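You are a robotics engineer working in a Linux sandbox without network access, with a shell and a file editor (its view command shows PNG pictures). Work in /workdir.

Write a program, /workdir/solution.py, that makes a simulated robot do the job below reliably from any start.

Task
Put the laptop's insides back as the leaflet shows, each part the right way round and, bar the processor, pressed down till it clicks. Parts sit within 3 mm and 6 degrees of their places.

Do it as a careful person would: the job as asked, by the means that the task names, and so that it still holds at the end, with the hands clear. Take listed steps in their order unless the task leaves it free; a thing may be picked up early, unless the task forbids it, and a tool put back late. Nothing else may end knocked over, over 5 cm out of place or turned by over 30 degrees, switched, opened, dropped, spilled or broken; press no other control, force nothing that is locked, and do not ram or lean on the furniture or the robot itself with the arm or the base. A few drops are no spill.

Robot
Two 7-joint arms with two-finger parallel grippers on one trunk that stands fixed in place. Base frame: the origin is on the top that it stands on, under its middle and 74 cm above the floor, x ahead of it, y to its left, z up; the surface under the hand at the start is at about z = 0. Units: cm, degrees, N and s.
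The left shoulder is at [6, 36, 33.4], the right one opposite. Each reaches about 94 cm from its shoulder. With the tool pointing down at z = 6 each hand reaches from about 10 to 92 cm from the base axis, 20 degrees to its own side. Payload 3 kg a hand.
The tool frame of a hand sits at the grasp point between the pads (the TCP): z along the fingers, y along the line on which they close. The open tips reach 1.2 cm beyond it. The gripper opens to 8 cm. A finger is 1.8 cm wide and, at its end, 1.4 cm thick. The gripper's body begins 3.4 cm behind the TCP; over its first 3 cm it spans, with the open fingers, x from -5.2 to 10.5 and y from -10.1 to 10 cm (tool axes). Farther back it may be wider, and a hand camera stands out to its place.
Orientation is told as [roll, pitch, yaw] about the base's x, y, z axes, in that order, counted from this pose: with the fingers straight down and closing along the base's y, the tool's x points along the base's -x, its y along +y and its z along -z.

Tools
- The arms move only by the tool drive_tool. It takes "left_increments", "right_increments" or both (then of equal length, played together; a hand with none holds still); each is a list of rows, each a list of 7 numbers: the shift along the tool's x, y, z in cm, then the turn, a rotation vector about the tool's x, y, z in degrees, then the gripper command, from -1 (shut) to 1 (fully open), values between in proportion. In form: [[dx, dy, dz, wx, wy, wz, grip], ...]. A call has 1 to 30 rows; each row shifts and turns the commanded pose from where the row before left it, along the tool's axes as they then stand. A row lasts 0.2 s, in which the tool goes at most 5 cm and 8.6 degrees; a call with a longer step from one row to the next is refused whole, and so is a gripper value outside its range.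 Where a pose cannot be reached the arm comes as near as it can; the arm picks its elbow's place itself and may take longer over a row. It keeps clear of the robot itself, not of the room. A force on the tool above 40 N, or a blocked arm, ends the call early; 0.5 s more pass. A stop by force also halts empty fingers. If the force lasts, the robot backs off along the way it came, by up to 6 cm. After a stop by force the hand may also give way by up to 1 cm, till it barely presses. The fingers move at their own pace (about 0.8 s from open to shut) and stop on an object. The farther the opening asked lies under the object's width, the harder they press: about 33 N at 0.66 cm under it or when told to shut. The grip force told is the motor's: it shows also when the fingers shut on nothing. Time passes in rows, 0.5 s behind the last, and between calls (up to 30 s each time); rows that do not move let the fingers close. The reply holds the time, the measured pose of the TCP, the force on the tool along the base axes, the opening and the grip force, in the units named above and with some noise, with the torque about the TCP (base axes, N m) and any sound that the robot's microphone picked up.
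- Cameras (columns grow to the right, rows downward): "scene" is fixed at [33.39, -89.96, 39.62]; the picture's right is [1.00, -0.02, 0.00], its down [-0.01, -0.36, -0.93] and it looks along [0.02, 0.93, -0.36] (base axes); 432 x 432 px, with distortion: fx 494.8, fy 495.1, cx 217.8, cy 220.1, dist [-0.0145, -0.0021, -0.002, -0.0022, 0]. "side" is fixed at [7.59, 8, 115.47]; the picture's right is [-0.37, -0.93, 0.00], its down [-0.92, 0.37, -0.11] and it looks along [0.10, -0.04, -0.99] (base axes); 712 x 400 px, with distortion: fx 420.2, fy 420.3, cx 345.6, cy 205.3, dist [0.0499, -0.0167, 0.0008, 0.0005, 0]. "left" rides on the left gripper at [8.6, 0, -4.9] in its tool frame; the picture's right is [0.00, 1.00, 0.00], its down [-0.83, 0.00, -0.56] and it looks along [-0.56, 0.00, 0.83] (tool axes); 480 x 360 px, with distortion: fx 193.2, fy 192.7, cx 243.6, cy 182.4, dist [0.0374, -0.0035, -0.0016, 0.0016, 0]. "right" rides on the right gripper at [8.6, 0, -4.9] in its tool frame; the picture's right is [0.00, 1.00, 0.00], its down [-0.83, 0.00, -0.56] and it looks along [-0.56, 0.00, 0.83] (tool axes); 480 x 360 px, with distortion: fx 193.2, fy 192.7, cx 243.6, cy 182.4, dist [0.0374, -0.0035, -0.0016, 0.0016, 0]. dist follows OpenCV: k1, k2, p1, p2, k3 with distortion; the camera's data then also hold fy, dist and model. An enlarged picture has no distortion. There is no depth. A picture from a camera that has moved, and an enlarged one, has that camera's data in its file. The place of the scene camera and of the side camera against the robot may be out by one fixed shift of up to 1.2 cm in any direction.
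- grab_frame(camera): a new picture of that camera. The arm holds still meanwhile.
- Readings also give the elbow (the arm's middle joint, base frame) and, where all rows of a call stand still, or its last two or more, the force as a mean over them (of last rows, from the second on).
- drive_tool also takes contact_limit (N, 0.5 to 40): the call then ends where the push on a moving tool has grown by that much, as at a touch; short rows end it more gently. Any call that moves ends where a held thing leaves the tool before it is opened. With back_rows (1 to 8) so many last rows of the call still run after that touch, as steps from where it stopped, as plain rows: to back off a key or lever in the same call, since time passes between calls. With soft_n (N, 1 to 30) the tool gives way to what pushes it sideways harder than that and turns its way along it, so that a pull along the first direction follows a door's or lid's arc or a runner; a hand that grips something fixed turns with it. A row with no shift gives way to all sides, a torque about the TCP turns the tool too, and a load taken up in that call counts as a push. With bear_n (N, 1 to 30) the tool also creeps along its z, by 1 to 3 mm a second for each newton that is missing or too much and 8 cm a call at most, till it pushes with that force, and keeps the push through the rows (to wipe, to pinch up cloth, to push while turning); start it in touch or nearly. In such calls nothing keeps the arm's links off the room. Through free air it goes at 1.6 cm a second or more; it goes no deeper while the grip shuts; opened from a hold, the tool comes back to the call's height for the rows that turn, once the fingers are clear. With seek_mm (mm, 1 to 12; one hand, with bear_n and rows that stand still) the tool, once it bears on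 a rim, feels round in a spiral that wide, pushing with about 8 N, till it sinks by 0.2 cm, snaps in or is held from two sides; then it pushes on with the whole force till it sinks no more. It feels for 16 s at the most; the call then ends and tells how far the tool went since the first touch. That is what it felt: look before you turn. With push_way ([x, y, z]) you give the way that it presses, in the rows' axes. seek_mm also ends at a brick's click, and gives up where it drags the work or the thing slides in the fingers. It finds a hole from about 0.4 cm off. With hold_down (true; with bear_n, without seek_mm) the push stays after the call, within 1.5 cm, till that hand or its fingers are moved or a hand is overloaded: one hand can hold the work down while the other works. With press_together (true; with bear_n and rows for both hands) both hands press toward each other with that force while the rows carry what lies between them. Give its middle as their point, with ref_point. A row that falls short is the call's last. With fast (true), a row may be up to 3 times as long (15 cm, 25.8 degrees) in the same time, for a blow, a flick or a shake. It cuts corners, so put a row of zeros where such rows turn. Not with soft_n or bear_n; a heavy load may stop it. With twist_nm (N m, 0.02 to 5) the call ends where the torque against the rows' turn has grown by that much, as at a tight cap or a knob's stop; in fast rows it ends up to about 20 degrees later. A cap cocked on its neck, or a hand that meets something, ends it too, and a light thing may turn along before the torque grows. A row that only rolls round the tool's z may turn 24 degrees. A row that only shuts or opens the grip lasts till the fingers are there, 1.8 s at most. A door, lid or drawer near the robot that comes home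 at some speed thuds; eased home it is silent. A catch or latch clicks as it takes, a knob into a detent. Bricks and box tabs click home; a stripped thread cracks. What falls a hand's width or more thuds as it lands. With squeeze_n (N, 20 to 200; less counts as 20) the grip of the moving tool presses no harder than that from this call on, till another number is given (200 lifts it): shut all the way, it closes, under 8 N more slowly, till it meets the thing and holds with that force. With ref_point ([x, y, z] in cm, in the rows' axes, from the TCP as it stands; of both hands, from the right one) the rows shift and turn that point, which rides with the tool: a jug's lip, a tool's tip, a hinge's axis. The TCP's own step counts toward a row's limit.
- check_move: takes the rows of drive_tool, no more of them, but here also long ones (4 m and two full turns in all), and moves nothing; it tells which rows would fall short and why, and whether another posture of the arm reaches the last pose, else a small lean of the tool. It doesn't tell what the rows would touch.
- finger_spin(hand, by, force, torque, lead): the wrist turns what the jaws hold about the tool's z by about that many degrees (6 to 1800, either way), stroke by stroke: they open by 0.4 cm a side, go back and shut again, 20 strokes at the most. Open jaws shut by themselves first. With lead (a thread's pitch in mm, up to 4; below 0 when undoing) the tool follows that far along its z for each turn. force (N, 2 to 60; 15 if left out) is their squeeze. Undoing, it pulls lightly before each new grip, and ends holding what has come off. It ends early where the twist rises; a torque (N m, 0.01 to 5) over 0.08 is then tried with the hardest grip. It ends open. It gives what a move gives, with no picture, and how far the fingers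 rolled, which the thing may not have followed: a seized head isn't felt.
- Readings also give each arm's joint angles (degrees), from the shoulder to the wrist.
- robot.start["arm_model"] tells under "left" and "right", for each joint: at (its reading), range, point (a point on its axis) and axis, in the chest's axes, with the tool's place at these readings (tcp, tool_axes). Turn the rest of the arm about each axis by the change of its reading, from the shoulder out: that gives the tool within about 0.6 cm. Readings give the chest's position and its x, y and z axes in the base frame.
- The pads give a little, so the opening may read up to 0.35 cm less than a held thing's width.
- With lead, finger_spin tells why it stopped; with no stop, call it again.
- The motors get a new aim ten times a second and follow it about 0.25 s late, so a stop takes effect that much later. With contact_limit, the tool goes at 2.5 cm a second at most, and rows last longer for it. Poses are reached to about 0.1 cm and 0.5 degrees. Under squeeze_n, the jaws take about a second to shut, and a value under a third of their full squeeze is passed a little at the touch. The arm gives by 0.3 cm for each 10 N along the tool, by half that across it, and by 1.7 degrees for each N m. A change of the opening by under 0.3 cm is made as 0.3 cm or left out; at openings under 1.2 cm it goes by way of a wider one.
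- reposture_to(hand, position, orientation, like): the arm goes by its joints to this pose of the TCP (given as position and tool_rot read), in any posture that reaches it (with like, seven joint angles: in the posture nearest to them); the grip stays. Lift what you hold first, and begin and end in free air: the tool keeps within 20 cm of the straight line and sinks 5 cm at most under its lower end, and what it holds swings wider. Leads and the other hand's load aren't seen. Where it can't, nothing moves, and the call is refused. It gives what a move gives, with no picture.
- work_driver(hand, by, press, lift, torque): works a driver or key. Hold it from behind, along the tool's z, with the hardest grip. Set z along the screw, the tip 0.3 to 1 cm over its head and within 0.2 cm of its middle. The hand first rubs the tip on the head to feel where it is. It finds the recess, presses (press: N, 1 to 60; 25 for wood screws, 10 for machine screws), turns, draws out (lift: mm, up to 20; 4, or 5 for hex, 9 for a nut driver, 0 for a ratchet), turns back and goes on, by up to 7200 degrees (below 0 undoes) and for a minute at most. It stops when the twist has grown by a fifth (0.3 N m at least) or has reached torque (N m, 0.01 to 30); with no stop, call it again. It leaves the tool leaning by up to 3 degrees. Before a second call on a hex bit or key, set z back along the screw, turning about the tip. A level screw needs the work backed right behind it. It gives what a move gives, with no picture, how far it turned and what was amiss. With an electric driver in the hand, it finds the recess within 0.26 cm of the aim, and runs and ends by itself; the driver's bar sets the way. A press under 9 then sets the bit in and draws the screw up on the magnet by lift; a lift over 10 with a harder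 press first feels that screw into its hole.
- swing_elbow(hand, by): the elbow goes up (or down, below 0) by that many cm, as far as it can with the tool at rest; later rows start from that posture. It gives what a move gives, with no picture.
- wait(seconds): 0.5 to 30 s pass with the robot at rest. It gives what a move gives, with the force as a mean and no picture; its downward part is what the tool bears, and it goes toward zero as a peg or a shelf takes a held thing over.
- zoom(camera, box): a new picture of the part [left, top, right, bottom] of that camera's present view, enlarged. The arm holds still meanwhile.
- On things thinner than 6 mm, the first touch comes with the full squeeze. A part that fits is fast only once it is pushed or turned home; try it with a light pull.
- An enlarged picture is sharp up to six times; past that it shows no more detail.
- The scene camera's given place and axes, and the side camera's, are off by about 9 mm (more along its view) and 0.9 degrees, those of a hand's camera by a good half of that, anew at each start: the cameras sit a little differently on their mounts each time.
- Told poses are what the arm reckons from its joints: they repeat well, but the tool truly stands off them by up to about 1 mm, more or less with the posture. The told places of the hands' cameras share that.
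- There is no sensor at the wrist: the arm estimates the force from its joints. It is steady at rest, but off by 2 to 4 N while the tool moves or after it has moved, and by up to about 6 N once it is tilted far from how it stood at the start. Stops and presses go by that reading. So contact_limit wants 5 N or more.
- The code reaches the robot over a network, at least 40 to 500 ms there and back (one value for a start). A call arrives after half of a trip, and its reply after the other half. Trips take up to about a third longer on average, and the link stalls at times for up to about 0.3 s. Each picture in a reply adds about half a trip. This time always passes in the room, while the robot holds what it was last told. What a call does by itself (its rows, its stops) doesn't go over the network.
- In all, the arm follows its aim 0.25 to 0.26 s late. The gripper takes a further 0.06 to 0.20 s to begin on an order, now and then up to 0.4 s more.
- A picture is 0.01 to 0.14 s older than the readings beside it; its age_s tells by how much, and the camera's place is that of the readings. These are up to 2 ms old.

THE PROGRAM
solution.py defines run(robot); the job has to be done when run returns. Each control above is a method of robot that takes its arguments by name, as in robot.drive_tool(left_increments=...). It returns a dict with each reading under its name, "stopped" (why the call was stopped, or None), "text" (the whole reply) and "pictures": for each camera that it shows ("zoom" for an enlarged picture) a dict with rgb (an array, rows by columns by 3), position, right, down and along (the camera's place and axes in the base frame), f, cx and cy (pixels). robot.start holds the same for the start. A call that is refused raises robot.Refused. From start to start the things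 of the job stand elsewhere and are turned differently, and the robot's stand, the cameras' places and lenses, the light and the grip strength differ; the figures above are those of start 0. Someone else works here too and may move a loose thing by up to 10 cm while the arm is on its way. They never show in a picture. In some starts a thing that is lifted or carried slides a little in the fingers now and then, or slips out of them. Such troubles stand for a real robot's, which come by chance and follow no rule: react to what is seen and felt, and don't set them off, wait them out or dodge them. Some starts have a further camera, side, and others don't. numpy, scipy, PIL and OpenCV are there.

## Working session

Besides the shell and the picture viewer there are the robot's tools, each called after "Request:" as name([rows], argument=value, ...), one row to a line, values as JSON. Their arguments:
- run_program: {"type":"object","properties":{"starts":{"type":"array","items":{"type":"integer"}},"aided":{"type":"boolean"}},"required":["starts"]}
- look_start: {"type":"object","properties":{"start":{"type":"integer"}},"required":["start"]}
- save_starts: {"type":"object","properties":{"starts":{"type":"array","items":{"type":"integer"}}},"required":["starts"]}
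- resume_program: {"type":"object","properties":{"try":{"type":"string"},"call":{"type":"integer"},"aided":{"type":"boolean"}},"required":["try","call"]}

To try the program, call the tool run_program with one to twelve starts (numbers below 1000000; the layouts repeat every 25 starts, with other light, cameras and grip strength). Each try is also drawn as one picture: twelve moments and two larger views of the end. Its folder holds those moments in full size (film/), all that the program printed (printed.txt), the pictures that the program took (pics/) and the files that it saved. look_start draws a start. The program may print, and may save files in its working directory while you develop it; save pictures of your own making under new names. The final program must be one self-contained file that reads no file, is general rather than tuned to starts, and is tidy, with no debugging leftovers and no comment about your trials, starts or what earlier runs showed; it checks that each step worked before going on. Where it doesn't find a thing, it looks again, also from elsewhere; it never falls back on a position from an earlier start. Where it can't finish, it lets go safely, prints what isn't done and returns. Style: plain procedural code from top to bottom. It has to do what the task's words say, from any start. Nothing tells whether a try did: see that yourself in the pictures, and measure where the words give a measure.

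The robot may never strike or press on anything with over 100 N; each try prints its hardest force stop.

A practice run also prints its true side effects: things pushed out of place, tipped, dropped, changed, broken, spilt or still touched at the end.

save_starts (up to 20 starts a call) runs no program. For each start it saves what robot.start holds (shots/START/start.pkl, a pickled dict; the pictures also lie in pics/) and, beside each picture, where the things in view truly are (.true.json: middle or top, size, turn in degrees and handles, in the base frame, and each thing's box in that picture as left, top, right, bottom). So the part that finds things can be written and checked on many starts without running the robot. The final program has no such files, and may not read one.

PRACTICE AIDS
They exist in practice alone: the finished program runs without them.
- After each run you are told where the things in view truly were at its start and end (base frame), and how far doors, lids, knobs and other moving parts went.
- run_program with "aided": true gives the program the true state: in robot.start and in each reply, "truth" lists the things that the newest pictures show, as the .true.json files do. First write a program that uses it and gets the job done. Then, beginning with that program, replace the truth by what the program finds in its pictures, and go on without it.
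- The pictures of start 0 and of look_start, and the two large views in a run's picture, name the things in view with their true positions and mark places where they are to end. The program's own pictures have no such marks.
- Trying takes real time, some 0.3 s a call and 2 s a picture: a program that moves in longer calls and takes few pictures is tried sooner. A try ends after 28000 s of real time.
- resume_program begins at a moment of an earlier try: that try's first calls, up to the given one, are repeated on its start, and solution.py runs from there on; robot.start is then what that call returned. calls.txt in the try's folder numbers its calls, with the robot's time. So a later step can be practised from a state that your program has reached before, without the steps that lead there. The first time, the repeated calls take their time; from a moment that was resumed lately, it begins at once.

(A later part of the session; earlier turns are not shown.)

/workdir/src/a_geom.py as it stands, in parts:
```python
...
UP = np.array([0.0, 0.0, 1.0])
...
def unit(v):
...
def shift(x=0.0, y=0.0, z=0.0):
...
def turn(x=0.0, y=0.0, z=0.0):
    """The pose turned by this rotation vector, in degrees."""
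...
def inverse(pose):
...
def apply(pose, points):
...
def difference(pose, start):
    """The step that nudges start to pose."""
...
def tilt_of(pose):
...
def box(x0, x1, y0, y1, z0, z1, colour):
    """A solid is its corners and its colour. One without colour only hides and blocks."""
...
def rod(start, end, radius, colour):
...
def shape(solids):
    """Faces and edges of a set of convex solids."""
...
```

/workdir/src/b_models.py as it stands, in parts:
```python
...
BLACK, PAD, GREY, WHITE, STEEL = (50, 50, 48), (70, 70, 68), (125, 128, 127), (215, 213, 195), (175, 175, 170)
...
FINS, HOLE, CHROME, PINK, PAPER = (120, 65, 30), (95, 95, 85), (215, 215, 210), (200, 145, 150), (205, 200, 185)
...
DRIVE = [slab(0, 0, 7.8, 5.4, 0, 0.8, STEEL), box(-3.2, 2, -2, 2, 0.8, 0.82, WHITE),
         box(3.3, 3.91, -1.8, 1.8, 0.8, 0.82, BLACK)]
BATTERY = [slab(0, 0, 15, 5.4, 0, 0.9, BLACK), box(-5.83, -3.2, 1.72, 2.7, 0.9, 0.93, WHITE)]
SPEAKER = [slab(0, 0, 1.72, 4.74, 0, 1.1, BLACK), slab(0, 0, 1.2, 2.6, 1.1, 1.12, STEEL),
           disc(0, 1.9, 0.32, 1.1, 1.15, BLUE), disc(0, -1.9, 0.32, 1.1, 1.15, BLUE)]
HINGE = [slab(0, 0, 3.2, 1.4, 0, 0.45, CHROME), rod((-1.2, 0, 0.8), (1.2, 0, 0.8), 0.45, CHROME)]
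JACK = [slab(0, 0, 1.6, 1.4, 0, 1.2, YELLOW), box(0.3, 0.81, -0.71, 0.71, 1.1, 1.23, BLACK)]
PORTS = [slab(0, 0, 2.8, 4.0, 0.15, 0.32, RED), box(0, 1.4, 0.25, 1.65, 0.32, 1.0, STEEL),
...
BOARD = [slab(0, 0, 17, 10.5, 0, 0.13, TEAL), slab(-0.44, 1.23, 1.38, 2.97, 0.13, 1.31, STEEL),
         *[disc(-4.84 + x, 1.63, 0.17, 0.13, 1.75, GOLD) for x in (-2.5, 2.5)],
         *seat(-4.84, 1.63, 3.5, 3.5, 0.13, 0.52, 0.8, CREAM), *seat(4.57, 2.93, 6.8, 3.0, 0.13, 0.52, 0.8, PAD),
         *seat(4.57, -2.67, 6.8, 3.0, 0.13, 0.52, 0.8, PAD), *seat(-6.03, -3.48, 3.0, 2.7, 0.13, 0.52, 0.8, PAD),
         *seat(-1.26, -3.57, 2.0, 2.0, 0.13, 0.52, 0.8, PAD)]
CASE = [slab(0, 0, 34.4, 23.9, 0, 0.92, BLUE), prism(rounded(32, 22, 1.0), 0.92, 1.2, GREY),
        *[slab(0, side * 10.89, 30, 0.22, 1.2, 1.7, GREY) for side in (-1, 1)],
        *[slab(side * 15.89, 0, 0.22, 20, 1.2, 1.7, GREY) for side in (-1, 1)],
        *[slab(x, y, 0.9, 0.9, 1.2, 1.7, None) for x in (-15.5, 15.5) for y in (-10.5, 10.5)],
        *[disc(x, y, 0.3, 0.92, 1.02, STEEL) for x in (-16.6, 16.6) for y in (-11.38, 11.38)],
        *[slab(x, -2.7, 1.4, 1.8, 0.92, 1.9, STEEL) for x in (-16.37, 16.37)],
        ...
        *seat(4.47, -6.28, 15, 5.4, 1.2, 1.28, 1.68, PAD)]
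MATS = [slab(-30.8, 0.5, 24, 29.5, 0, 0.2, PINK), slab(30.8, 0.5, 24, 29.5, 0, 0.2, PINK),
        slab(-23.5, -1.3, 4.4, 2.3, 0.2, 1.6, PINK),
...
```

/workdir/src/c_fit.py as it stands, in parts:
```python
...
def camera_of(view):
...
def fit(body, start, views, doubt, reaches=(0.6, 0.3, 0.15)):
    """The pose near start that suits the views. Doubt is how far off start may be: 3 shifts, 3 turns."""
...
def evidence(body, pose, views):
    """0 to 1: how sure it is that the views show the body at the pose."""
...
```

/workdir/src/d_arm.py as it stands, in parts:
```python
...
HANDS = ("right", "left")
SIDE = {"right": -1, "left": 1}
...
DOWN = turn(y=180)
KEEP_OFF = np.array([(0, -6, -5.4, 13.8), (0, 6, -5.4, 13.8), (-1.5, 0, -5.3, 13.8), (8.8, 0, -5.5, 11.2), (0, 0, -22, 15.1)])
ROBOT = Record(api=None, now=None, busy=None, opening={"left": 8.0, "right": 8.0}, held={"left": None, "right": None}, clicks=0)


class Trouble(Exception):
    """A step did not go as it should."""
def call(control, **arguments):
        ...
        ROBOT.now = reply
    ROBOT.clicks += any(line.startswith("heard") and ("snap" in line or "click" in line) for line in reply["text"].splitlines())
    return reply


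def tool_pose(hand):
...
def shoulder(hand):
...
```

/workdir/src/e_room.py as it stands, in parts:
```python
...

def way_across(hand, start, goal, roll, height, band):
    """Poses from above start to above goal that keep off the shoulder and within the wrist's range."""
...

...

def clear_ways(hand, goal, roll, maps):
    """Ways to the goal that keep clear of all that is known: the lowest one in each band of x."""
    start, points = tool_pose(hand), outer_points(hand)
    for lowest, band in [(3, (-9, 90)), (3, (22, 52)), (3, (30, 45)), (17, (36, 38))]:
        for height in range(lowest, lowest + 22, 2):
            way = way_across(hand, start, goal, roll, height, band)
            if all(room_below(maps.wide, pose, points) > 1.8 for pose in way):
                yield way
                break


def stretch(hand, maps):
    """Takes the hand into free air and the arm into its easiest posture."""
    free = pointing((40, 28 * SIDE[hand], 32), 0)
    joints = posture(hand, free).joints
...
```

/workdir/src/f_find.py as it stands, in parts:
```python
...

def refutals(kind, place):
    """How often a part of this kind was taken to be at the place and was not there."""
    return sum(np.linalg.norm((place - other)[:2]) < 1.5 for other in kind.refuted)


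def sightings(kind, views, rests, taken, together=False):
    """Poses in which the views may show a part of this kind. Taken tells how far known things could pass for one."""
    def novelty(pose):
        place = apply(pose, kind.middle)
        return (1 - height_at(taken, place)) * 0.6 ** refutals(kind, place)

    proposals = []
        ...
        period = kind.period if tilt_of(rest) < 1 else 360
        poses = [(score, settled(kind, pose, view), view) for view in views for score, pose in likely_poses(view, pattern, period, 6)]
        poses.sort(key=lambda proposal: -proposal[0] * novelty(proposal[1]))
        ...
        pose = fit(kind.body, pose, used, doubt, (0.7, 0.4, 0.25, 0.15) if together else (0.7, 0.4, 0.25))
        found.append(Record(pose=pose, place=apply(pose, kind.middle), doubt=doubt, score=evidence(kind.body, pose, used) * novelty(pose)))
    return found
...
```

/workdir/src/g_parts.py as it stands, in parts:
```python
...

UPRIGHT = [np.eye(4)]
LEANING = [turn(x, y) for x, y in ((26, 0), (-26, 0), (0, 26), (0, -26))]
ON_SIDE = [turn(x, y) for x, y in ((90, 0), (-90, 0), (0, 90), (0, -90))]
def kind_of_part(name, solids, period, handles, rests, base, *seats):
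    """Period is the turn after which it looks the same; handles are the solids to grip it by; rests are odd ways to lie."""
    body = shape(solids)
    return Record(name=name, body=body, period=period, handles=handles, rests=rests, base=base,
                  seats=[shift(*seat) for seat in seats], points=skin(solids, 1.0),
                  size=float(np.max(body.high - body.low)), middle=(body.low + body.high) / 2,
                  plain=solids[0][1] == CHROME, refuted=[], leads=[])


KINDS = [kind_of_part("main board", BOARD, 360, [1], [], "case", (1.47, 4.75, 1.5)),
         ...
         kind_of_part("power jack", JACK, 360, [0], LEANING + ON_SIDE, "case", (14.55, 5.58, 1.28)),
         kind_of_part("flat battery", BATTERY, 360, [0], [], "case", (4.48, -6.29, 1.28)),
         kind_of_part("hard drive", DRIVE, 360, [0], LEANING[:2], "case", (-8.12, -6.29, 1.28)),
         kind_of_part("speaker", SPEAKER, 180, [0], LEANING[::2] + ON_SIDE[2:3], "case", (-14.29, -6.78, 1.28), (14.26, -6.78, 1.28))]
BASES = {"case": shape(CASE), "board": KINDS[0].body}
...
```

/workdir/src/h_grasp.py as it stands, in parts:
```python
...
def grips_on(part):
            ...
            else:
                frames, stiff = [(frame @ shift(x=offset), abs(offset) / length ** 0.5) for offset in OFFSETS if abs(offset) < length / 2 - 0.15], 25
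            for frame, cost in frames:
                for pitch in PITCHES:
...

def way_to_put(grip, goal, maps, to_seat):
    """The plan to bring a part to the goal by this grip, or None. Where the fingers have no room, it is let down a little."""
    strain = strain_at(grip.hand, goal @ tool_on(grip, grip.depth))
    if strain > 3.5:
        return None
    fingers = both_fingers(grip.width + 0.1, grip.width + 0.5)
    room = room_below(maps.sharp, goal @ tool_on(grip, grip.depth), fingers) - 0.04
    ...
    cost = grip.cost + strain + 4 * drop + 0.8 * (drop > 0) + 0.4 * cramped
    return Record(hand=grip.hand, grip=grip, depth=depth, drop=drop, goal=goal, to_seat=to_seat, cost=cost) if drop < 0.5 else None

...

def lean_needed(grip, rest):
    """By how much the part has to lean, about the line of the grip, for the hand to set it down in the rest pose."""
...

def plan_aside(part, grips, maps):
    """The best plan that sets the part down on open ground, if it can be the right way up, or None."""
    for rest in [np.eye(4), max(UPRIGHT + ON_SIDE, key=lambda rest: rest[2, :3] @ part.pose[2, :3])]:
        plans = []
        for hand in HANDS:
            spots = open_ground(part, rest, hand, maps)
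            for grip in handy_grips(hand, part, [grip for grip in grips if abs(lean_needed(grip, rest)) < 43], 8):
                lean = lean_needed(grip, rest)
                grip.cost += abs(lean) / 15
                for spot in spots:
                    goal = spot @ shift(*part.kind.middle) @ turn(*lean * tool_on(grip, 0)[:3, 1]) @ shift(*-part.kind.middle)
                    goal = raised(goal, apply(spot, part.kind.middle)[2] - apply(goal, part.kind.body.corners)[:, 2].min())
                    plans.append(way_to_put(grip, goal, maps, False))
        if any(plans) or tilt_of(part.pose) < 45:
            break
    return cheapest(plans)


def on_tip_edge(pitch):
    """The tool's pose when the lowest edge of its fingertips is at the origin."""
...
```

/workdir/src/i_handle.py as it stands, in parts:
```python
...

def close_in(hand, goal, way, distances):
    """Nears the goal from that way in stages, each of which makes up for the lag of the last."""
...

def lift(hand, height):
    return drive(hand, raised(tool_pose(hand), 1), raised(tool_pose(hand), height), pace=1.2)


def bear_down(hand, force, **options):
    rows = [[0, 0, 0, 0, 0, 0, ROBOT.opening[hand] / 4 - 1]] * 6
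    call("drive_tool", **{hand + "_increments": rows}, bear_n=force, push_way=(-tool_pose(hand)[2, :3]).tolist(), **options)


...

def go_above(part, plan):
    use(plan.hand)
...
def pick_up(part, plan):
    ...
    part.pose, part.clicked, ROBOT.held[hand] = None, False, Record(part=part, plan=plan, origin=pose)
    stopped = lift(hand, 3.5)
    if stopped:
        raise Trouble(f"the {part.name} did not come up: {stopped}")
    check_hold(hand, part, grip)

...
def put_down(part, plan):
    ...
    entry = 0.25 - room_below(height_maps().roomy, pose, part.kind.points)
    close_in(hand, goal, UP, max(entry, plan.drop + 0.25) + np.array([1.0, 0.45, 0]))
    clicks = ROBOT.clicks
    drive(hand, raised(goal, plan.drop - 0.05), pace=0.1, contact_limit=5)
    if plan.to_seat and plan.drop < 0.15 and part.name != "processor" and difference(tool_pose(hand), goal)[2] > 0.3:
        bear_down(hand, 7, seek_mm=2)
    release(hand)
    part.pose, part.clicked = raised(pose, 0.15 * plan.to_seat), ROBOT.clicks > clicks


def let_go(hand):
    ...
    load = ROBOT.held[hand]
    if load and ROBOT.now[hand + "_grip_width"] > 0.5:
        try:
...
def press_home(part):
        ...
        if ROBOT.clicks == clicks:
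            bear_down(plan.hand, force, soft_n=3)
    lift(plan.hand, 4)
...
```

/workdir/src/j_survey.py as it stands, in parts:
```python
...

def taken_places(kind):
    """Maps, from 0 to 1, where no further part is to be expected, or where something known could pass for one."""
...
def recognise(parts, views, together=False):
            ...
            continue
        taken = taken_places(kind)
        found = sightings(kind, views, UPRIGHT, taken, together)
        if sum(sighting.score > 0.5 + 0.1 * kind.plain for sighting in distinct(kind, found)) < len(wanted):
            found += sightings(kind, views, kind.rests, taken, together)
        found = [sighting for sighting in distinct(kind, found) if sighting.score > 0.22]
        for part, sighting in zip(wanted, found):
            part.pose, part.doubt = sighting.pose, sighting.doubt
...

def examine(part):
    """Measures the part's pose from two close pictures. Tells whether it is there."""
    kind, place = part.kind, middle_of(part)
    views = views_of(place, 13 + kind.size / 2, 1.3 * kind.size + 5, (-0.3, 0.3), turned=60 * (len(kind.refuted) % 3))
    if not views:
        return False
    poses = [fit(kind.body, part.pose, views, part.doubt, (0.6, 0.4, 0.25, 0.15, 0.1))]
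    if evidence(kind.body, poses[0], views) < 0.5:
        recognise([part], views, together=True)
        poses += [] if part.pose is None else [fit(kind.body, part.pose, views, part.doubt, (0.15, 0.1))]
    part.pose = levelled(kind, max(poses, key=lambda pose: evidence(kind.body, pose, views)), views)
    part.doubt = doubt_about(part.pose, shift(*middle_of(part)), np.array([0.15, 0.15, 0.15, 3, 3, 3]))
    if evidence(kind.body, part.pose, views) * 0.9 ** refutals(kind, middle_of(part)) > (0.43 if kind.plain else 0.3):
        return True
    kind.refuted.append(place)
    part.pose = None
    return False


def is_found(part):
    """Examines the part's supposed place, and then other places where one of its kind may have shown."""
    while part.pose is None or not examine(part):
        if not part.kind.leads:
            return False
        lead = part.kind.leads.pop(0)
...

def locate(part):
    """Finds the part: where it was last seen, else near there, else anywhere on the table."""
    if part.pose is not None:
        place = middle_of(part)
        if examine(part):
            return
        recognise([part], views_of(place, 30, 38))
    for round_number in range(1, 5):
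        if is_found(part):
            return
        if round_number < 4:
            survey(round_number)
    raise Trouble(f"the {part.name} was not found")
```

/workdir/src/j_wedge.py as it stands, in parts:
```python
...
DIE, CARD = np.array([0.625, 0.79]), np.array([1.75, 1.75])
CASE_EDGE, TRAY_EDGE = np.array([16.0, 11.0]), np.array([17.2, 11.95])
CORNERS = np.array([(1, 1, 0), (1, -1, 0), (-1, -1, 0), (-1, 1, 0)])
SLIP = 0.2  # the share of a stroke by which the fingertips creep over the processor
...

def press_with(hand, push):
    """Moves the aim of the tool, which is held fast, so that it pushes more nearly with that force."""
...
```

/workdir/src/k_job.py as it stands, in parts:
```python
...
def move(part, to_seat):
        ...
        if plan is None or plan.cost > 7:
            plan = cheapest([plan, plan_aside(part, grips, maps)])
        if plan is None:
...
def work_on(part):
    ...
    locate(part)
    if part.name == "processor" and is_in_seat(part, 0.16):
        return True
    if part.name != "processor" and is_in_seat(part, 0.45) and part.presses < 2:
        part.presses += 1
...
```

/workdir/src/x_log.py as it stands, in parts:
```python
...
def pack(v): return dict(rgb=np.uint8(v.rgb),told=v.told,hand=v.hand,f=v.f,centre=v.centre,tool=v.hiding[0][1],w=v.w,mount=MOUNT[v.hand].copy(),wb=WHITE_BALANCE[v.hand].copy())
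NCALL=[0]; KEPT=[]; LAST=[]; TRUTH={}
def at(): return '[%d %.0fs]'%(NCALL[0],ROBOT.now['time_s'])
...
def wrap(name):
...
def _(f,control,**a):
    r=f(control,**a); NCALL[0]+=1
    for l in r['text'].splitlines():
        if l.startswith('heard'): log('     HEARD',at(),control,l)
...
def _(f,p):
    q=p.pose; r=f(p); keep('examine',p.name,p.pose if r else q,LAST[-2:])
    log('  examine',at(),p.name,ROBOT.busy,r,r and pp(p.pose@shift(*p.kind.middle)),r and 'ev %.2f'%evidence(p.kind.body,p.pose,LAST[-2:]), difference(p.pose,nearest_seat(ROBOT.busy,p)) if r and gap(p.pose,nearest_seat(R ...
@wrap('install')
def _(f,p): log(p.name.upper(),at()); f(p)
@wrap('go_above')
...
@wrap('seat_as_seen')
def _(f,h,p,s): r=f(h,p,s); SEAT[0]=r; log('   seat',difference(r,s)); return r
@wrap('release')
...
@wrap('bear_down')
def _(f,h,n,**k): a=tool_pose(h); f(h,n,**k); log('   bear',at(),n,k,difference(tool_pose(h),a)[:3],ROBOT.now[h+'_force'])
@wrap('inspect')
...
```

View /tmp/a.png

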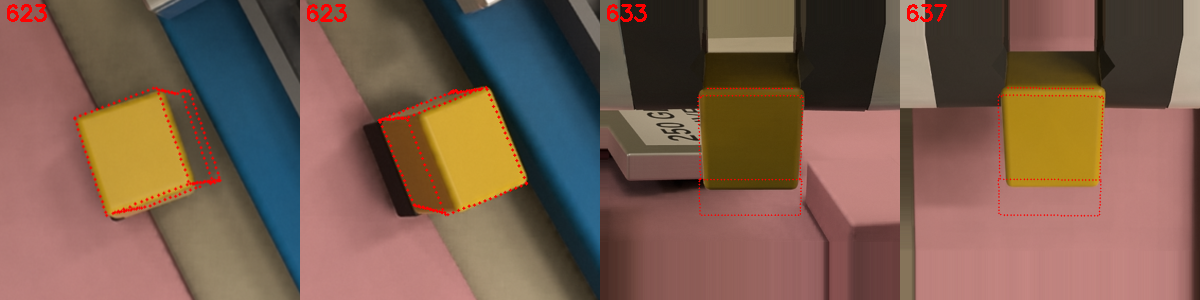

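```bash
cd /workdir; export OMP_NUM_THREADS=1 OPENBLAS_NUM_THREADS=1; cat > /tmp/e4.py <<'E'
import sys; sys.path.insert(0,'v')
from ed import *
# --- sounds
sub('d_arm.py','''held={"left": None, "right": None}, clicks=0)''','''held={"left": None, "right": None},
               clicks=0, popped=False)''')
sub('d_arm.py','''    ROBOT.clicks += any(line.startswith("heard") and ("snap" in line or "click" in line) for line in reply["text"].splitlines())
''','''    heard = " ".join(line for line in reply["text"].splitlines() if line.startswith("heard"))
    ROBOT.clicks += "snap" in heard or "click" in heard
    ROBOT.popped |= "pop" in heard
''')
# --- ways
replace_def('e_room.py','way_across','''def way_across(hand, start, goal, roll, band):
    """Poses from start to goal that keep off the shoulder, within a band of x and within the wrist's range."""
    ends = np.array([start[:3, 3], goal[:3, 3]])
    (yaw, lean), (last_yaw, last_lean) = heading_of(start), heading_of(goal)
    spin = bearing(hand, ends[1]) - bearing(hand, ends[0]) + SIDE[hand] * (roll - ROBOT.now[hand + "_joint angles"][6])
    spin += (last_yaw - yaw - spin + 180) % 360 - 180
    radii = np.linalg.norm((ends - shoulder(hand))[:, :2], axis=1)
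    count = int(max(1, np.ceil(np.linalg.norm(ends[1] - ends[0]) / 4), np.ceil(max(abs(spin), *np.abs(last_lean - lean)) / 7.5)))
    poses = []
    for share in np.linspace(0, 1, count + 1):
        place = ends[0] + share * (ends[1] - ends[0])
        outward = (place - shoulder(hand)) * [1, 1, 0]
        least = min(radii[0] + share * (radii[1] - radii[0]), 34)
        x, y, _ = shoulder(hand) + unit(outward) * max(np.linalg.norm(outward), least)
        poses.append(shift(np.clip(x, *band), y, place[2]) @ turn(z=yaw + share * spin) @ turn(*(lean + share * (last_lean - lean))) @ DOWN)
    return [*between(start, poses[0]), *poses, *between(goal, poses[-1])[::-1]]
''')
replace_def('e_room.py','clear_ways','''def clear_ways(hand, goal, roll, maps):
    """Ways to above the goal that keep clear of all that is known and stay as low as they can: one in each band of x."""
    start, points = tool_pose(hand), outer_points(hand)
    if room_below(maps.wide, raised(start, 4), points) < 0:
        steps = [shift(*apply(turn(z=angle), [1.5, 0, 1])) @ start for angle in range(0, 360, 45)]
        start = max(steps, key=lambda pose: room_below(maps.wide, pose, points))
    for lowest, band in [(3, (-9, 90)), (3, (22, 52)), (3, (30, 45)), (3, (36, 38)), (17, (36, 38))]:
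        way = way_across(hand, start, goal, roll, band)
        lifts = np.array([max(0, lowest - pose[2, 3], 1.9 - room_below(maps.wide, pose, points)) for pose in way])
        steps = np.abs(np.subtract.outer(*[np.arange(len(way))] * 2))
        lifts = np.max(lifts - 2.5 * np.maximum(steps - 1, 0), axis=1)
        if lifts.max() < 26:
            yield [raised(pose, lift) for pose, lift in zip(way, lifts)]
''')
# --- recognition
sub('b_models.py','''box(0.3, 0.81, -0.71, 0.71, 1.1, 1.23, BLACK)]''','''box(0.3, 0.81, -0.71, 0.71, 1.1, 1.23, BLACK),
        rod((0.8, 0, 0.6), (0.81, 0, 0.6), 0.33, BLACK)]''')
sub('g_parts.py','''UPRIGHT = [np.eye(4)]
''','''UPRIGHT, UPSIDE_DOWN = [np.eye(4)], [turn(x=180)]
''')
sub('g_parts.py','''    body = shape(solids)
    return Record(name=name, body=body, period=period, handles=handles, rests=rests, base=base,
                  seats=[shift(*seat) for seat in seats], points=skin(solids, 1.0),
                  size=float(np.max(body.high - body.low)), middle=(body.low + body.high) / 2,
                  plain=solids[0][1] == CHROME, refuted=[], leads=[])''','''    body = shape(solids)
    extent, middle = body.high - body.low, (body.low + body.high) / 2
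    turns = [turn(*vector) for vector in Rotation.create_group("O").as_rotvec(degrees=True)]
    twins = [shift(*middle) @ pose @ shift(*-middle) for pose in turns if np.all(np.abs(np.abs(apply(pose, extent)) - extent) < 0.45)]
    return Record(name=name, body=body, period=period, handles=handles, rests=rests, base=base, twins=twins,
                  seats=[shift(*seat) for seat in seats], points=skin(solids, 1.0), size=float(extent.max()), middle=middle,
                  plain=solids[0][1] == CHROME, refuted=[], leads=[])''')
sub('g_parts.py','''         kind_of_part("flat battery", BATTERY, 360, [0], [], "case", (4.48, -6.29, 1.28)),
         kind_of_part("hard drive", DRIVE, 360, [0], LEANING[:2], "case", (-8.12, -6.29, 1.28)),
         kind_of_part("speaker", SPEAKER, 180, [0], LEANING[::2] + ON_SIDE[2:3], "case", (-14.29, -6.78, 1.28), (14.26, -6.78, 1.28))]''',
'''         kind_of_part("speaker", SPEAKER, 180, [0], LEANING[::2] + ON_SIDE[2:3], "case", (-14.29, -6.78, 1.28), (14.26, -6.78, 1.28)),
         kind_of_part("flat battery", BATTERY, 360, [0], [], "case", (4.48, -6.29, 1.28)),
         kind_of_part("hard drive", DRIVE, 360, [0], LEANING[:2], "case", (-8.12, -6.29, 1.28))]''')
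replace_def('f_find.py','settled','''def settled(kind, pose, view, heights):
    """The pose slid along the line of sight till the part rests on what is known to be below it."""
    sight = pose[:3, 3] - camera_of(view)[:3, 3]
    for _ in range(2):
        points = apply(pose, kind.points)
        ground = height_at(heights, points)
        pose = shift(*sight / sight[2] * (np.percentile(ground * (ground < 4), 70) - points[:, 2].min())) @ pose
    return pose
''')
replace_def('f_find.py','refutals','''def refutals(kind, place):
    """How often a part of this kind was taken to be at the place and was not there."""
    return sum(np.linalg.norm((place - other)[:2]) < 1.5 for other in kind.refuted)


def credit(kind, pose, views):
    """The evidence for the pose, weighed by whether a part is likely to lie so."""
    place, ground = apply(pose, kind.middle), height_at(ROOM.fixed, apply(pose, kind.points))
    buried = place[2] + 0.1 < np.median(ground * (ground < 1.8))
    return evidence(kind.body, pose, views) * 0.85 ** (tilt_of(pose) > 45) * 0.3 ** buried * 0.9 ** refutals(kind, place)
''')
sub('f_find.py','''def sightings(kind, views, rests, taken, together=False):
    """Poses in which the views may show a part of this kind. Taken tells how far known things could pass for one."""''','''def sightings(kind, views, rests, known, together=False):
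    """Poses in which the views may show a part of this kind, among the things that are known."""''')
sub('f_find.py','(1 - height_at(taken, place)) * 0.6 ** refutals(kind, place)','(1 - height_at(known.taken, place)) * 0.65 ** refutals(kind, place)')
sub('f_find.py','''        poses = [(score, settled(kind, pose, view), view) for view in views for score, pose in likely_poses(view, pattern, period, 6)]''','''        poses = [(score, settled(kind, pose, view, known.heights), view)
                 for view in views for score, pose in likely_poses(view, pattern, period, 6)]''')
sub('f_find.py','score=evidence(kind.body, pose, used) * novelty(pose)))','score=credit(kind, pose, used) * novelty(pose)))')
replace_def('j_survey.py','taken_places','''def known_things(kind):
    """Maps their heights and, from 0 to 1, how far they could pass for a part of this kind."""
    taken = np.zeros(MAP_SIZE, np.float32)
    stamp(taken, shape([solid for solid in CASE if solid[1] == STEEL] + [box(-100, -51, -40, 40, 0, 1, None)]), ROOM.frame)
    for part in ROOM.parts:
        if part.pose is not None:
            stamp(taken, shape(BOARD[1:2]) if part.name == "main board" else part.kind.body, raised(part.pose, 1))
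    taken = np.maximum(0.5 * (taken > 0), 0.25 * kind.plain * (ROOM.fixed > 0.9))
    return Record(heights=height_maps().plain, taken=cv2.dilate(np.float32(taken), np.ones((5, 5))))
''')
sub('j_survey.py','''        taken = taken_places(kind)
        found = sightings(kind, views, UPRIGHT, taken, together)
        if sum(sighting.score > 0.5 + 0.1 * kind.plain for sighting in distinct(kind, found)) < len(wanted):
            found += sightings(kind, views, kind.rests, taken, together)
        found = [sighting for sighting in distinct(kind, found) if sighting.score > 0.22]
''','''        known, found = known_things(kind), []
        for rests, enough in ((UPRIGHT, 0.5 + 0.1 * kind.plain), (kind.rests, 0.35), (UPSIDE_DOWN, 0)):
            found = distinct(kind, found + sightings(kind, views, rests, known, together))
            if sum(sighting.score > enough for sighting in found) >= len(wanted):
                break
        found = [sighting for sighting in found if sighting.score > 0.16]
''')
replace_def('j_survey.py','examine','''def examine(part):
    """Measures the part's pose from two close pictures. Tells whether it is there."""
    kind, place = part.kind, middle_of(part)
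    views = views_of(place, 13 + kind.size / 2, 1.3 * kind.size + 5, (-0.3, 0.3), turned=60 * (len(kind.refuted) % 3))
    if not views:
        part.pose = None
        return False
    best = fit(kind.body, part.pose, views, part.doubt, (0.6, 0.4, 0.25, 0.15, 0.1))
    if credit(kind, best, views) < 0.5:
        recognise([part], views, together=True)
        if part.pose is not None:
            best = max(best, fit(kind.body, part.pose, views, part.doubt, (0.15, 0.1)), key=lambda pose: credit(kind, pose, views))
    doubt = np.array([0.15, 0.15, 0.15, 3, 3, 3])
    if credit(kind, best, views) < 0.5 or tilt_of(best) > 20:
        twins = [fit(kind.body, best @ twin, views, doubt, (0.4, 0.25, 0.15, 0.1)) for twin in kind.twins]
        best = max([best, *twins], key=lambda pose: credit(kind, pose, views))
    part.pose = levelled(kind, best, views)
    part.doubt = doubt_about(part.pose, shift(*middle_of(part)), doubt)
    if credit(kind, part.pose, views) > (0.41 if kind.plain else 0.3):
        return True
    kind.refuted.append(place)
    part.pose = None
    return False
''')
replace_def('j_survey.py','locate','''def locate(part):
    """Finds the part: where it was last seen, else near there, else anywhere on the table."""
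    if part.pose is not None:
        place = middle_of(part)
        if examine(part):
            return
        recognise([part], views_of(place, 30, 38))
    for round_number in range(1, 6):
        if is_found(part):
            return
        if round_number < 5:
            survey(round_number)
    raise Trouble(f"the {part.name} was not found")
''')
# --- grips
sub('h_grasp.py','''                frames, stiff = [(frame @ shift(x=offset), abs(offset) / length ** 0.5) for offset in OFFSETS if abs(offset) < length / 2 - 0.15], 25
''','''                frames = [(frame @ shift(x=offset), abs(offset) / length ** 0.5) for offset in OFFSETS if abs(offset) < length / 2 - 0.15]
                stiff = 25 if size[upright] > 0.4 else 12
''')
sub('h_grasp.py','''def way_to_put(grip, goal, maps, to_seat):
    """The plan to bring a part to the goal by this grip, or None. Where the fingers have no room, it is let down a little."""
    strain = strain_at(grip.hand, goal @ tool_on(grip, grip.depth))
    if strain > 3.5:
        return None
''','''def way_to_put(grip, goal, maps, to_seat, highest=0.5):
    """The plan to bring a part to the goal by this grip, or None. Where the hand has no room, it is let down a little."""
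    strain = strain_at(grip.hand, goal @ tool_on(grip, grip.depth))
    if strain > 3.5:
        return None
''')
sub('h_grasp.py','cost=cost) if drop < 0.5 else None','cost=cost) if drop < highest else None')
replace_def('h_grasp.py','lean_needed','''def lean_needed(grip, rest, steepest):
    """By how much the part has to lean, about the line of the grip, for the hand to set it down in the rest pose."""
    x, y, z = (rest @ tool_on(grip, grip.depth))[2, :3]
    pitch = (np.degrees(np.arctan2(x, -z)) + 120) % 360 - 120
    return np.clip(pitch, -24, steepest) - pitch if abs(y) < 0.1 else np.inf
''')
replace_def('h_grasp.py','plan_aside','''def plan_aside(part, grips, maps):
    """The best plan that sets the part down on open ground, or None. If it can be, it is tipped toward the right way up."""
    as_it_lies = max(UPRIGHT + ON_SIDE + UPSIDE_DOWN, key=lambda rest: rest[2, :3] @ part.pose[2, :3])
    tipped = (78, 80, 4.0) if tilt_of(part.pose) > 135 else (45, 43, 0.5)
    for rest, steepest, most, highest in ((np.eye(4), *tipped), (as_it_lies, 45, 43, 0.5)):
        plans = []
        for hand in HANDS:
            spots = open_ground(part, rest, hand, maps)
            for grip in handy_grips(hand, part, [grip for grip in grips if abs(lean_needed(grip, rest, steepest)) < most], 8):
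                lean = lean_needed(grip, rest, steepest)
                grip.cost += abs(lean) / 15
                for spot in spots:
                    goal = spot @ shift(*part.kind.middle) @ turn(*lean * tool_on(grip, 0)[:3, 1]) @ shift(*-part.kind.middle)
                    goal = raised(goal, apply(spot, part.kind.middle)[2] - apply(goal, part.kind.body.corners)[:, 2].min())
                    plans.append(way_to_put(grip, goal, maps, False, highest))
        if any(plans) or tilt_of(part.pose) < 45:
            break
    return cheapest(plans)
''')
# --- handling
sub('i_handle.py','''def lift(hand, height):
    return drive(hand, raised(tool_pose(hand), 1), raised(tool_pose(hand), height), pace=1.2)


def bear_down(hand, force, **options):
    rows = [[0, 0, 0, 0, 0, 0, ROBOT.opening[hand] / 4 - 1]] * 6
    call("drive_tool", **{hand + "_increments": rows}, bear_n=force, push_way=(-tool_pose(hand)[2, :3]).tolist(), **options)
''','''def lift(hand, height, **options):
    return drive(hand, raised(tool_pose(hand), 1), raised(tool_pose(hand), height), pace=1.2, **options)


def bear_down(hand, force):
    rows = [[0, 0, 0, 0, 0, 0, ROBOT.opening[hand] / 4 - 1]] * 6
    call("drive_tool", **{hand + "_increments": rows}, bear_n=force, push_way=(-tool_pose(hand)[2, :3]).tolist(), soft_n=3)


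def press_with(hand, push):
    """Moves the aim of the tool, which is held fast, so that it pushes more nearly with that force."""
    step = (push + np.array(ROBOT.now[hand + "_force"])) / 26
    step *= min(1, 0.4 / (np.linalg.norm(step) + 1e-6))
    row = [*map(float, step @ tool_pose(hand)[:3, :3] / 3), 0, 0, 0, ROBOT.opening[hand] / 4 - 1]
    return call("drive_tool", **{hand + "_increments": [row] * 3})["stopped"]
''')
replace_def('j_wedge.py','press_with','')
sub('i_handle.py','bear_down(plan.hand, force, soft_n=3)','bear_down(plan.hand, force)')
sub('i_handle.py','''def go_above(part, plan):''','''def draw_out(hand, load):
    """Pulls a gripped part, one end of which is caught under the case, away from the case."""
    place = apply(inverse(ROOM.frame) @ load.origin, load.part.kind.middle)
    way = ROOM.frame[:3, :3] @ unit((place - np.clip(place, [*-CASE_EDGE, 0], [*CASE_EDGE, 0])) * [1, 1, 0])
    start = tool_pose(hand)[:3, 3]
    for _ in range(60 * bool(way.any())):
        if (tool_pose(hand)[:3, 3] - start) @ way > 2.5 or press_with(hand, 24 * way):
            break
        if np.linalg.norm(ROBOT.now[hand + "_force"]) > 18:
            call("wait", seconds=4)
    load.origin = shift(*(tool_pose(hand)[:3, 3] - start) * [1, 1, 0]) @ load.origin


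def go_above(part, plan):''')
sub('i_handle.py','''    stopped = lift(hand, 3.5)
    if stopped:
        raise Trouble(f"the {part.name} did not come up: {stopped}")
''','''    if lift(hand, 3.5, contact_limit=22):
        drive(hand, pose @ inverse(part.in_hand), pace=0.4)
        draw_out(hand, ROBOT.held[hand])
        if lift(hand, 3.5, contact_limit=22):
            raise Trouble(f"the {part.name} did not come up")
''')
sub('i_handle.py','''    close_in(hand, goal, UP, max(entry, plan.drop + 0.25) + np.array([1.0, 0.45, 0]))
    clicks = ROBOT.clicks
    drive(hand, raised(goal, plan.drop - 0.05), pace=0.1, contact_limit=5)
    if plan.to_seat and plan.drop < 0.15 and part.name != "processor" and difference(tool_pose(hand), goal)[2] > 0.3:
        bear_down(hand, 7, seek_mm=2)
    release(hand)
''','''    clicks = ROBOT.clicks
    for dx, dy in TRIALS:
        close_in(hand, shift(dx, dy) @ goal, UP, max(entry, plan.drop + 0.25) + np.array([0.2, 0] if dx or dy else [1.0, 0.45, 0]))
        drive(hand, shift(dx, dy, plan.drop - 0.05) @ goal, pace=0.1, contact_limit=5)
        if not plan.to_seat or difference(tool_pose(hand), goal)[2] < plan.drop + 0.52:
            break
    release(hand)
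''')
sub('i_handle.py','''def close_in(hand, goal, way, distances):''','''TRIALS = 0.12 * np.array([(0, 0), (1, 0), (-1, 0), (0, 1), (0, -1), (1, -1), (-1, -1), (-1, 1), (1, 1)])  # to find a pin's hole


def close_in(hand, goal, way, distances):''')
sub('i_handle.py','''    if load and ROBOT.now[hand + "_grip_width"] > 0.5:''','''    if load and ROBOT.now[hand + "_grip_width"] > max(0.5, ROBOT.opening[hand] + 0.12):''')
sub('j_wedge.py','''CASE_EDGE, TRAY_EDGE = np.array([16.0, 11.0]), np.array([17.2, 11.95])
''','')
sub('b_models.py','''MATS = [''','''CASE_EDGE, TRAY_EDGE = np.array([16.0, 11.0]), np.array([17.2, 11.95])
MATS = [''')
# --- job
sub('k_job.py','''    locate(part)
    if part.name == "processor" and is_in_seat(part, 0.16):
        return True
    if part.name != "processor" and is_in_seat(part, 0.45) and part.presses < 2:''','''    if part.name == "processor" and is_in_seat(part, 0.16):
        return True
    if part.name != "processor" and is_in_seat(part, 0.7 if part.name == "heat sink" else 0.45) and part.presses < 2:''')
replace_def('k_job.py','install','''def make_fast():
    """When a part was heard to spring from its catch, presses all the seated parts down again."""
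    if ROBOT.popped:
        for part in ROOM.parts:
            if part.seated and part.name != "processor":
                press_home(part)
        ROBOT.popped = False


def install(part):
    reason = "it does not go home"
    for _ in range(20):
        locate(part)
        try:
            make_fast()
            if work_on(part):
                part.seated, part.pose = True, nearest_seat(ROBOT.busy, part)
                make_fast()
                return
        except Trouble as trouble:
            reason = trouble
            let_go(ROBOT.busy)
    raise Trouble(f"the {part.name} is not in place; the last hitch was that {reason}")
''')
# --- log wrapper
sub('x_log.py','''    r=f(control,**a); NCALL[0]+=1
''','''    if ROBOT.now['time_s']>LIMIT[0]: raise RuntimeError('dev time limit')
    r=f(control,**a); NCALL[0]+=1
''')
sub('x_log.py','NCALL=[0];','LIMIT=[4700]; NCALL=[0];')
sub('x_log.py','''def _(f,p): log(p.name.upper(),at()); f(p)''','''def _(f,p): log(p.name.upper(),at()); LIMIT[0]=min(5400,ROBOT.now['time_s']+600); f(p)''')
sub('x_log.py','''def _(f,h,n,**k): a=tool_pose(h); f(h,n,**k); log('   bear',at(),n,k,''','''def _(f,h,n): a=tool_pose(h); f(h,n); log('   bear',at(),n,''')
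sub('x_log.py','''r=f(h,p,s); SEAT[0]=r; log(''','''r=f(h,p,s); SEAT[0]=r; keep('seat',p.name,r@inverse(s)@base_pose(h,p),LAST[-1:]); log(''')
sub('x_log.py','''r and 'ev %.2f'%evidence(p.kind.body,p.pose,LAST[-2:])''','''r and 'ev %.2f'%credit(p.kind,p.pose,LAST[-2:])''')
E
python3 /tmp/e4.py && cat >> src/x_log.py <<'E'
@wrap('draw_out')
def _(f,h,l): a=tool_pose(h); f(h,l); log('   draw_out',at(),difference(tool_pose(h),a),ROBOT.now[h+'_force'])
@wrap('close_in')
def _(f,h,g,w,d):
    f(h,g,w,d)
    if len(d)==2 and abs(d[0]-d[1]-0.2)<1e-6: log('     hop',at(),difference(tool_pose(h),g)[:3])
TRACK=[]
@wrap('watch_sunken')
def _(f,p):
    r=f(p); TRACK.append(p.pose[:2,3].copy())
    if len(TRACK)>9 and np.linalg.norm(TRACK[-1]-TRACK[-9])<0.3: raise RuntimeError('dev: no progress')
    return r
E
cat > /tmp/x1.py <<'E'
exec(open('/workdir/v/ex.py').read().split("if __name__")[0])
def test(run,n0,name,place,known=()):
    setup(run); ROOM.parts=[new_part(k,s) for k in KINDS for s in k.seats]
    for k in KINDS: k.refuted=[]
    for tag,nm,n,pose,views in stream(run):
        if tag=='examine' and n==n0: break
    vs=[use_view(d) for d in views]
    for v in vs: v.hiding+=ROOM.tall
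    for p in ROOM.parts:
        if p.name in known: p.pose=seat_poses('right',p)[0]; p.seated=True
    p=next(p for p in ROOM.parts if p.name==name); p.pose=pose; p.doubt=np.diag([.1,.1,.1,9,9,9])
    globals()['views_of']=lambda *a,**k: vs
    t=time.time(); r=examine(p); print(run,n0,r,r and (middle_of(p),p.pose[2,:3],p.pose[:3,2],credit(p.kind,p.pose,vs)),'%.1fs'%(time.time()-t))
    if r:
        m=height_maps(p); g=ways_to_pick(p,m); pl=plan_aside(p,g,m)
        print('   ',len(g),pl and (pl.hand,pl.grip.pitch,round(pl.drop,2),round(tilt_of(pl.goal)),round(pl.cost,1),heading_of(pl.goal@tool_on(pl.grip,pl.depth))))
test('032_start110',623,'power jack',None)
test('032_start110',649,'power jack',None)
test('032_start110',946,'power jack',None)
test('032_start123',613,'power jack',None,('main board','memory stick','heat sink'))
E
python3 /tmp/x1.py; python3 /tmp/m1.py 031_start22
```

```text
032_start110 623 True (array([31.28, 22.16,  0.8 ]), array([-1.,  0., -0.]), array([-0.13, -0.99, -0.  ]), np.float64(0.40616920248349303)) 3.4s
    7 ('right', -24, 0, 21, np.float64(4.2), (np.float64(-7.0167092985348775e-15), array([-0., 45.,  0.])))
032_start110 649 True (array([46.98, 43.96,  0.81]), array([ 0.,  0., -1.]), array([ 0., -0., -1.]), np.float64(0.5383856526369707)) 3.0s
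    84 ('left', -24, 3.1, 78, np.float64(20.4), (np.float64(89.99999999999999), array([ 0., 78.,  0.])))
032_start110 946 False False 2.8s
032_start123 613 True (array([ 38.67, -22.  ,   3.15]), array([ 0.02, -1.  ,  0.01]), array([ 0.71, -0.7 ,  0.01]), np.float64(0.5574334203376399)) 3.7s
    56 ('right', -12, 0, 33, np.float64(3.0), (np.float64(-1.2722218725854067e-14), array([ 0., 45.,  0.])))
import 94
loaded 130 18
recognised 294 21.204777479171753
main board [51.6 20.1  1.5]; processor [ 19.5 -11.6   0.1]; cooling fan [ 9.6 -8.8  0.5]; heat sink [12.9 19.2  1.1]; coin cell [ 27.6 -56.5   0.3]; radio card [ 31.5 -45.    1. ]; memory stick [ 24.6 -40.    1. ]; memory stick [ 24.5 -50.2   1. ]; lid hinge [ 55.7 -41.2   0.6]; lid hinge [45.1  2.   0.6]; port board [ 31.8 -51.4   1.2]; power jack [51.8 -7.4  0.6]; speaker [ 40.5 -44.3   0.8]; speaker [ 39.3 -37.5   1.4]; flat battery [ 52.9 -54.3   0.6]; hard drive [29.3 19.1  1.1]; 
```

```bash
cd /workdir && wc -l src/*.py && ls runs | tail -20 && ls v
```

```text
   147 src/a_geom.py
    82 src/b_models.py
   258 src/c_fit.py
   149 src/d_arm.py
   248 src/e_room.py
   142 src/f_find.py
    67 src/g_parts.py
   221 src/h_grasp.py
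   208 src/i_handle.py
   166 src/j_survey.py
   207 src/j_wedge.py
   134 src/k_job.py
    59 src/x_aided.py
    11 src/x_base.py
    28 src/x_body.py
    25 src/x_close.py
    62 src/x_collect.py
   108 src/x_log.py
    21 src/x_test.py
  2343 total
031_start13
031_start16
031_start17
031_start18
031_start2
031_start22
031_start23
031_start24
031_start4
031_start6
032_start102
032_start104
032_start110
032_start112
032_start116
032_start117
032_start118
032_start122
032_start123
032_start124
build
cal.py
dev.py
ed.py
ex.py
find0.py
find1.py
kept.py
last
layouts.pkl
m1.png
m2.png
mkcal.py
montage.py
mos.py
mounts.pkl
ortho.py
parts.py
pk.py
plan0.py
plan1.py
plan2.py
refine.py
show
trueposes.pkl
wedge0.py
```

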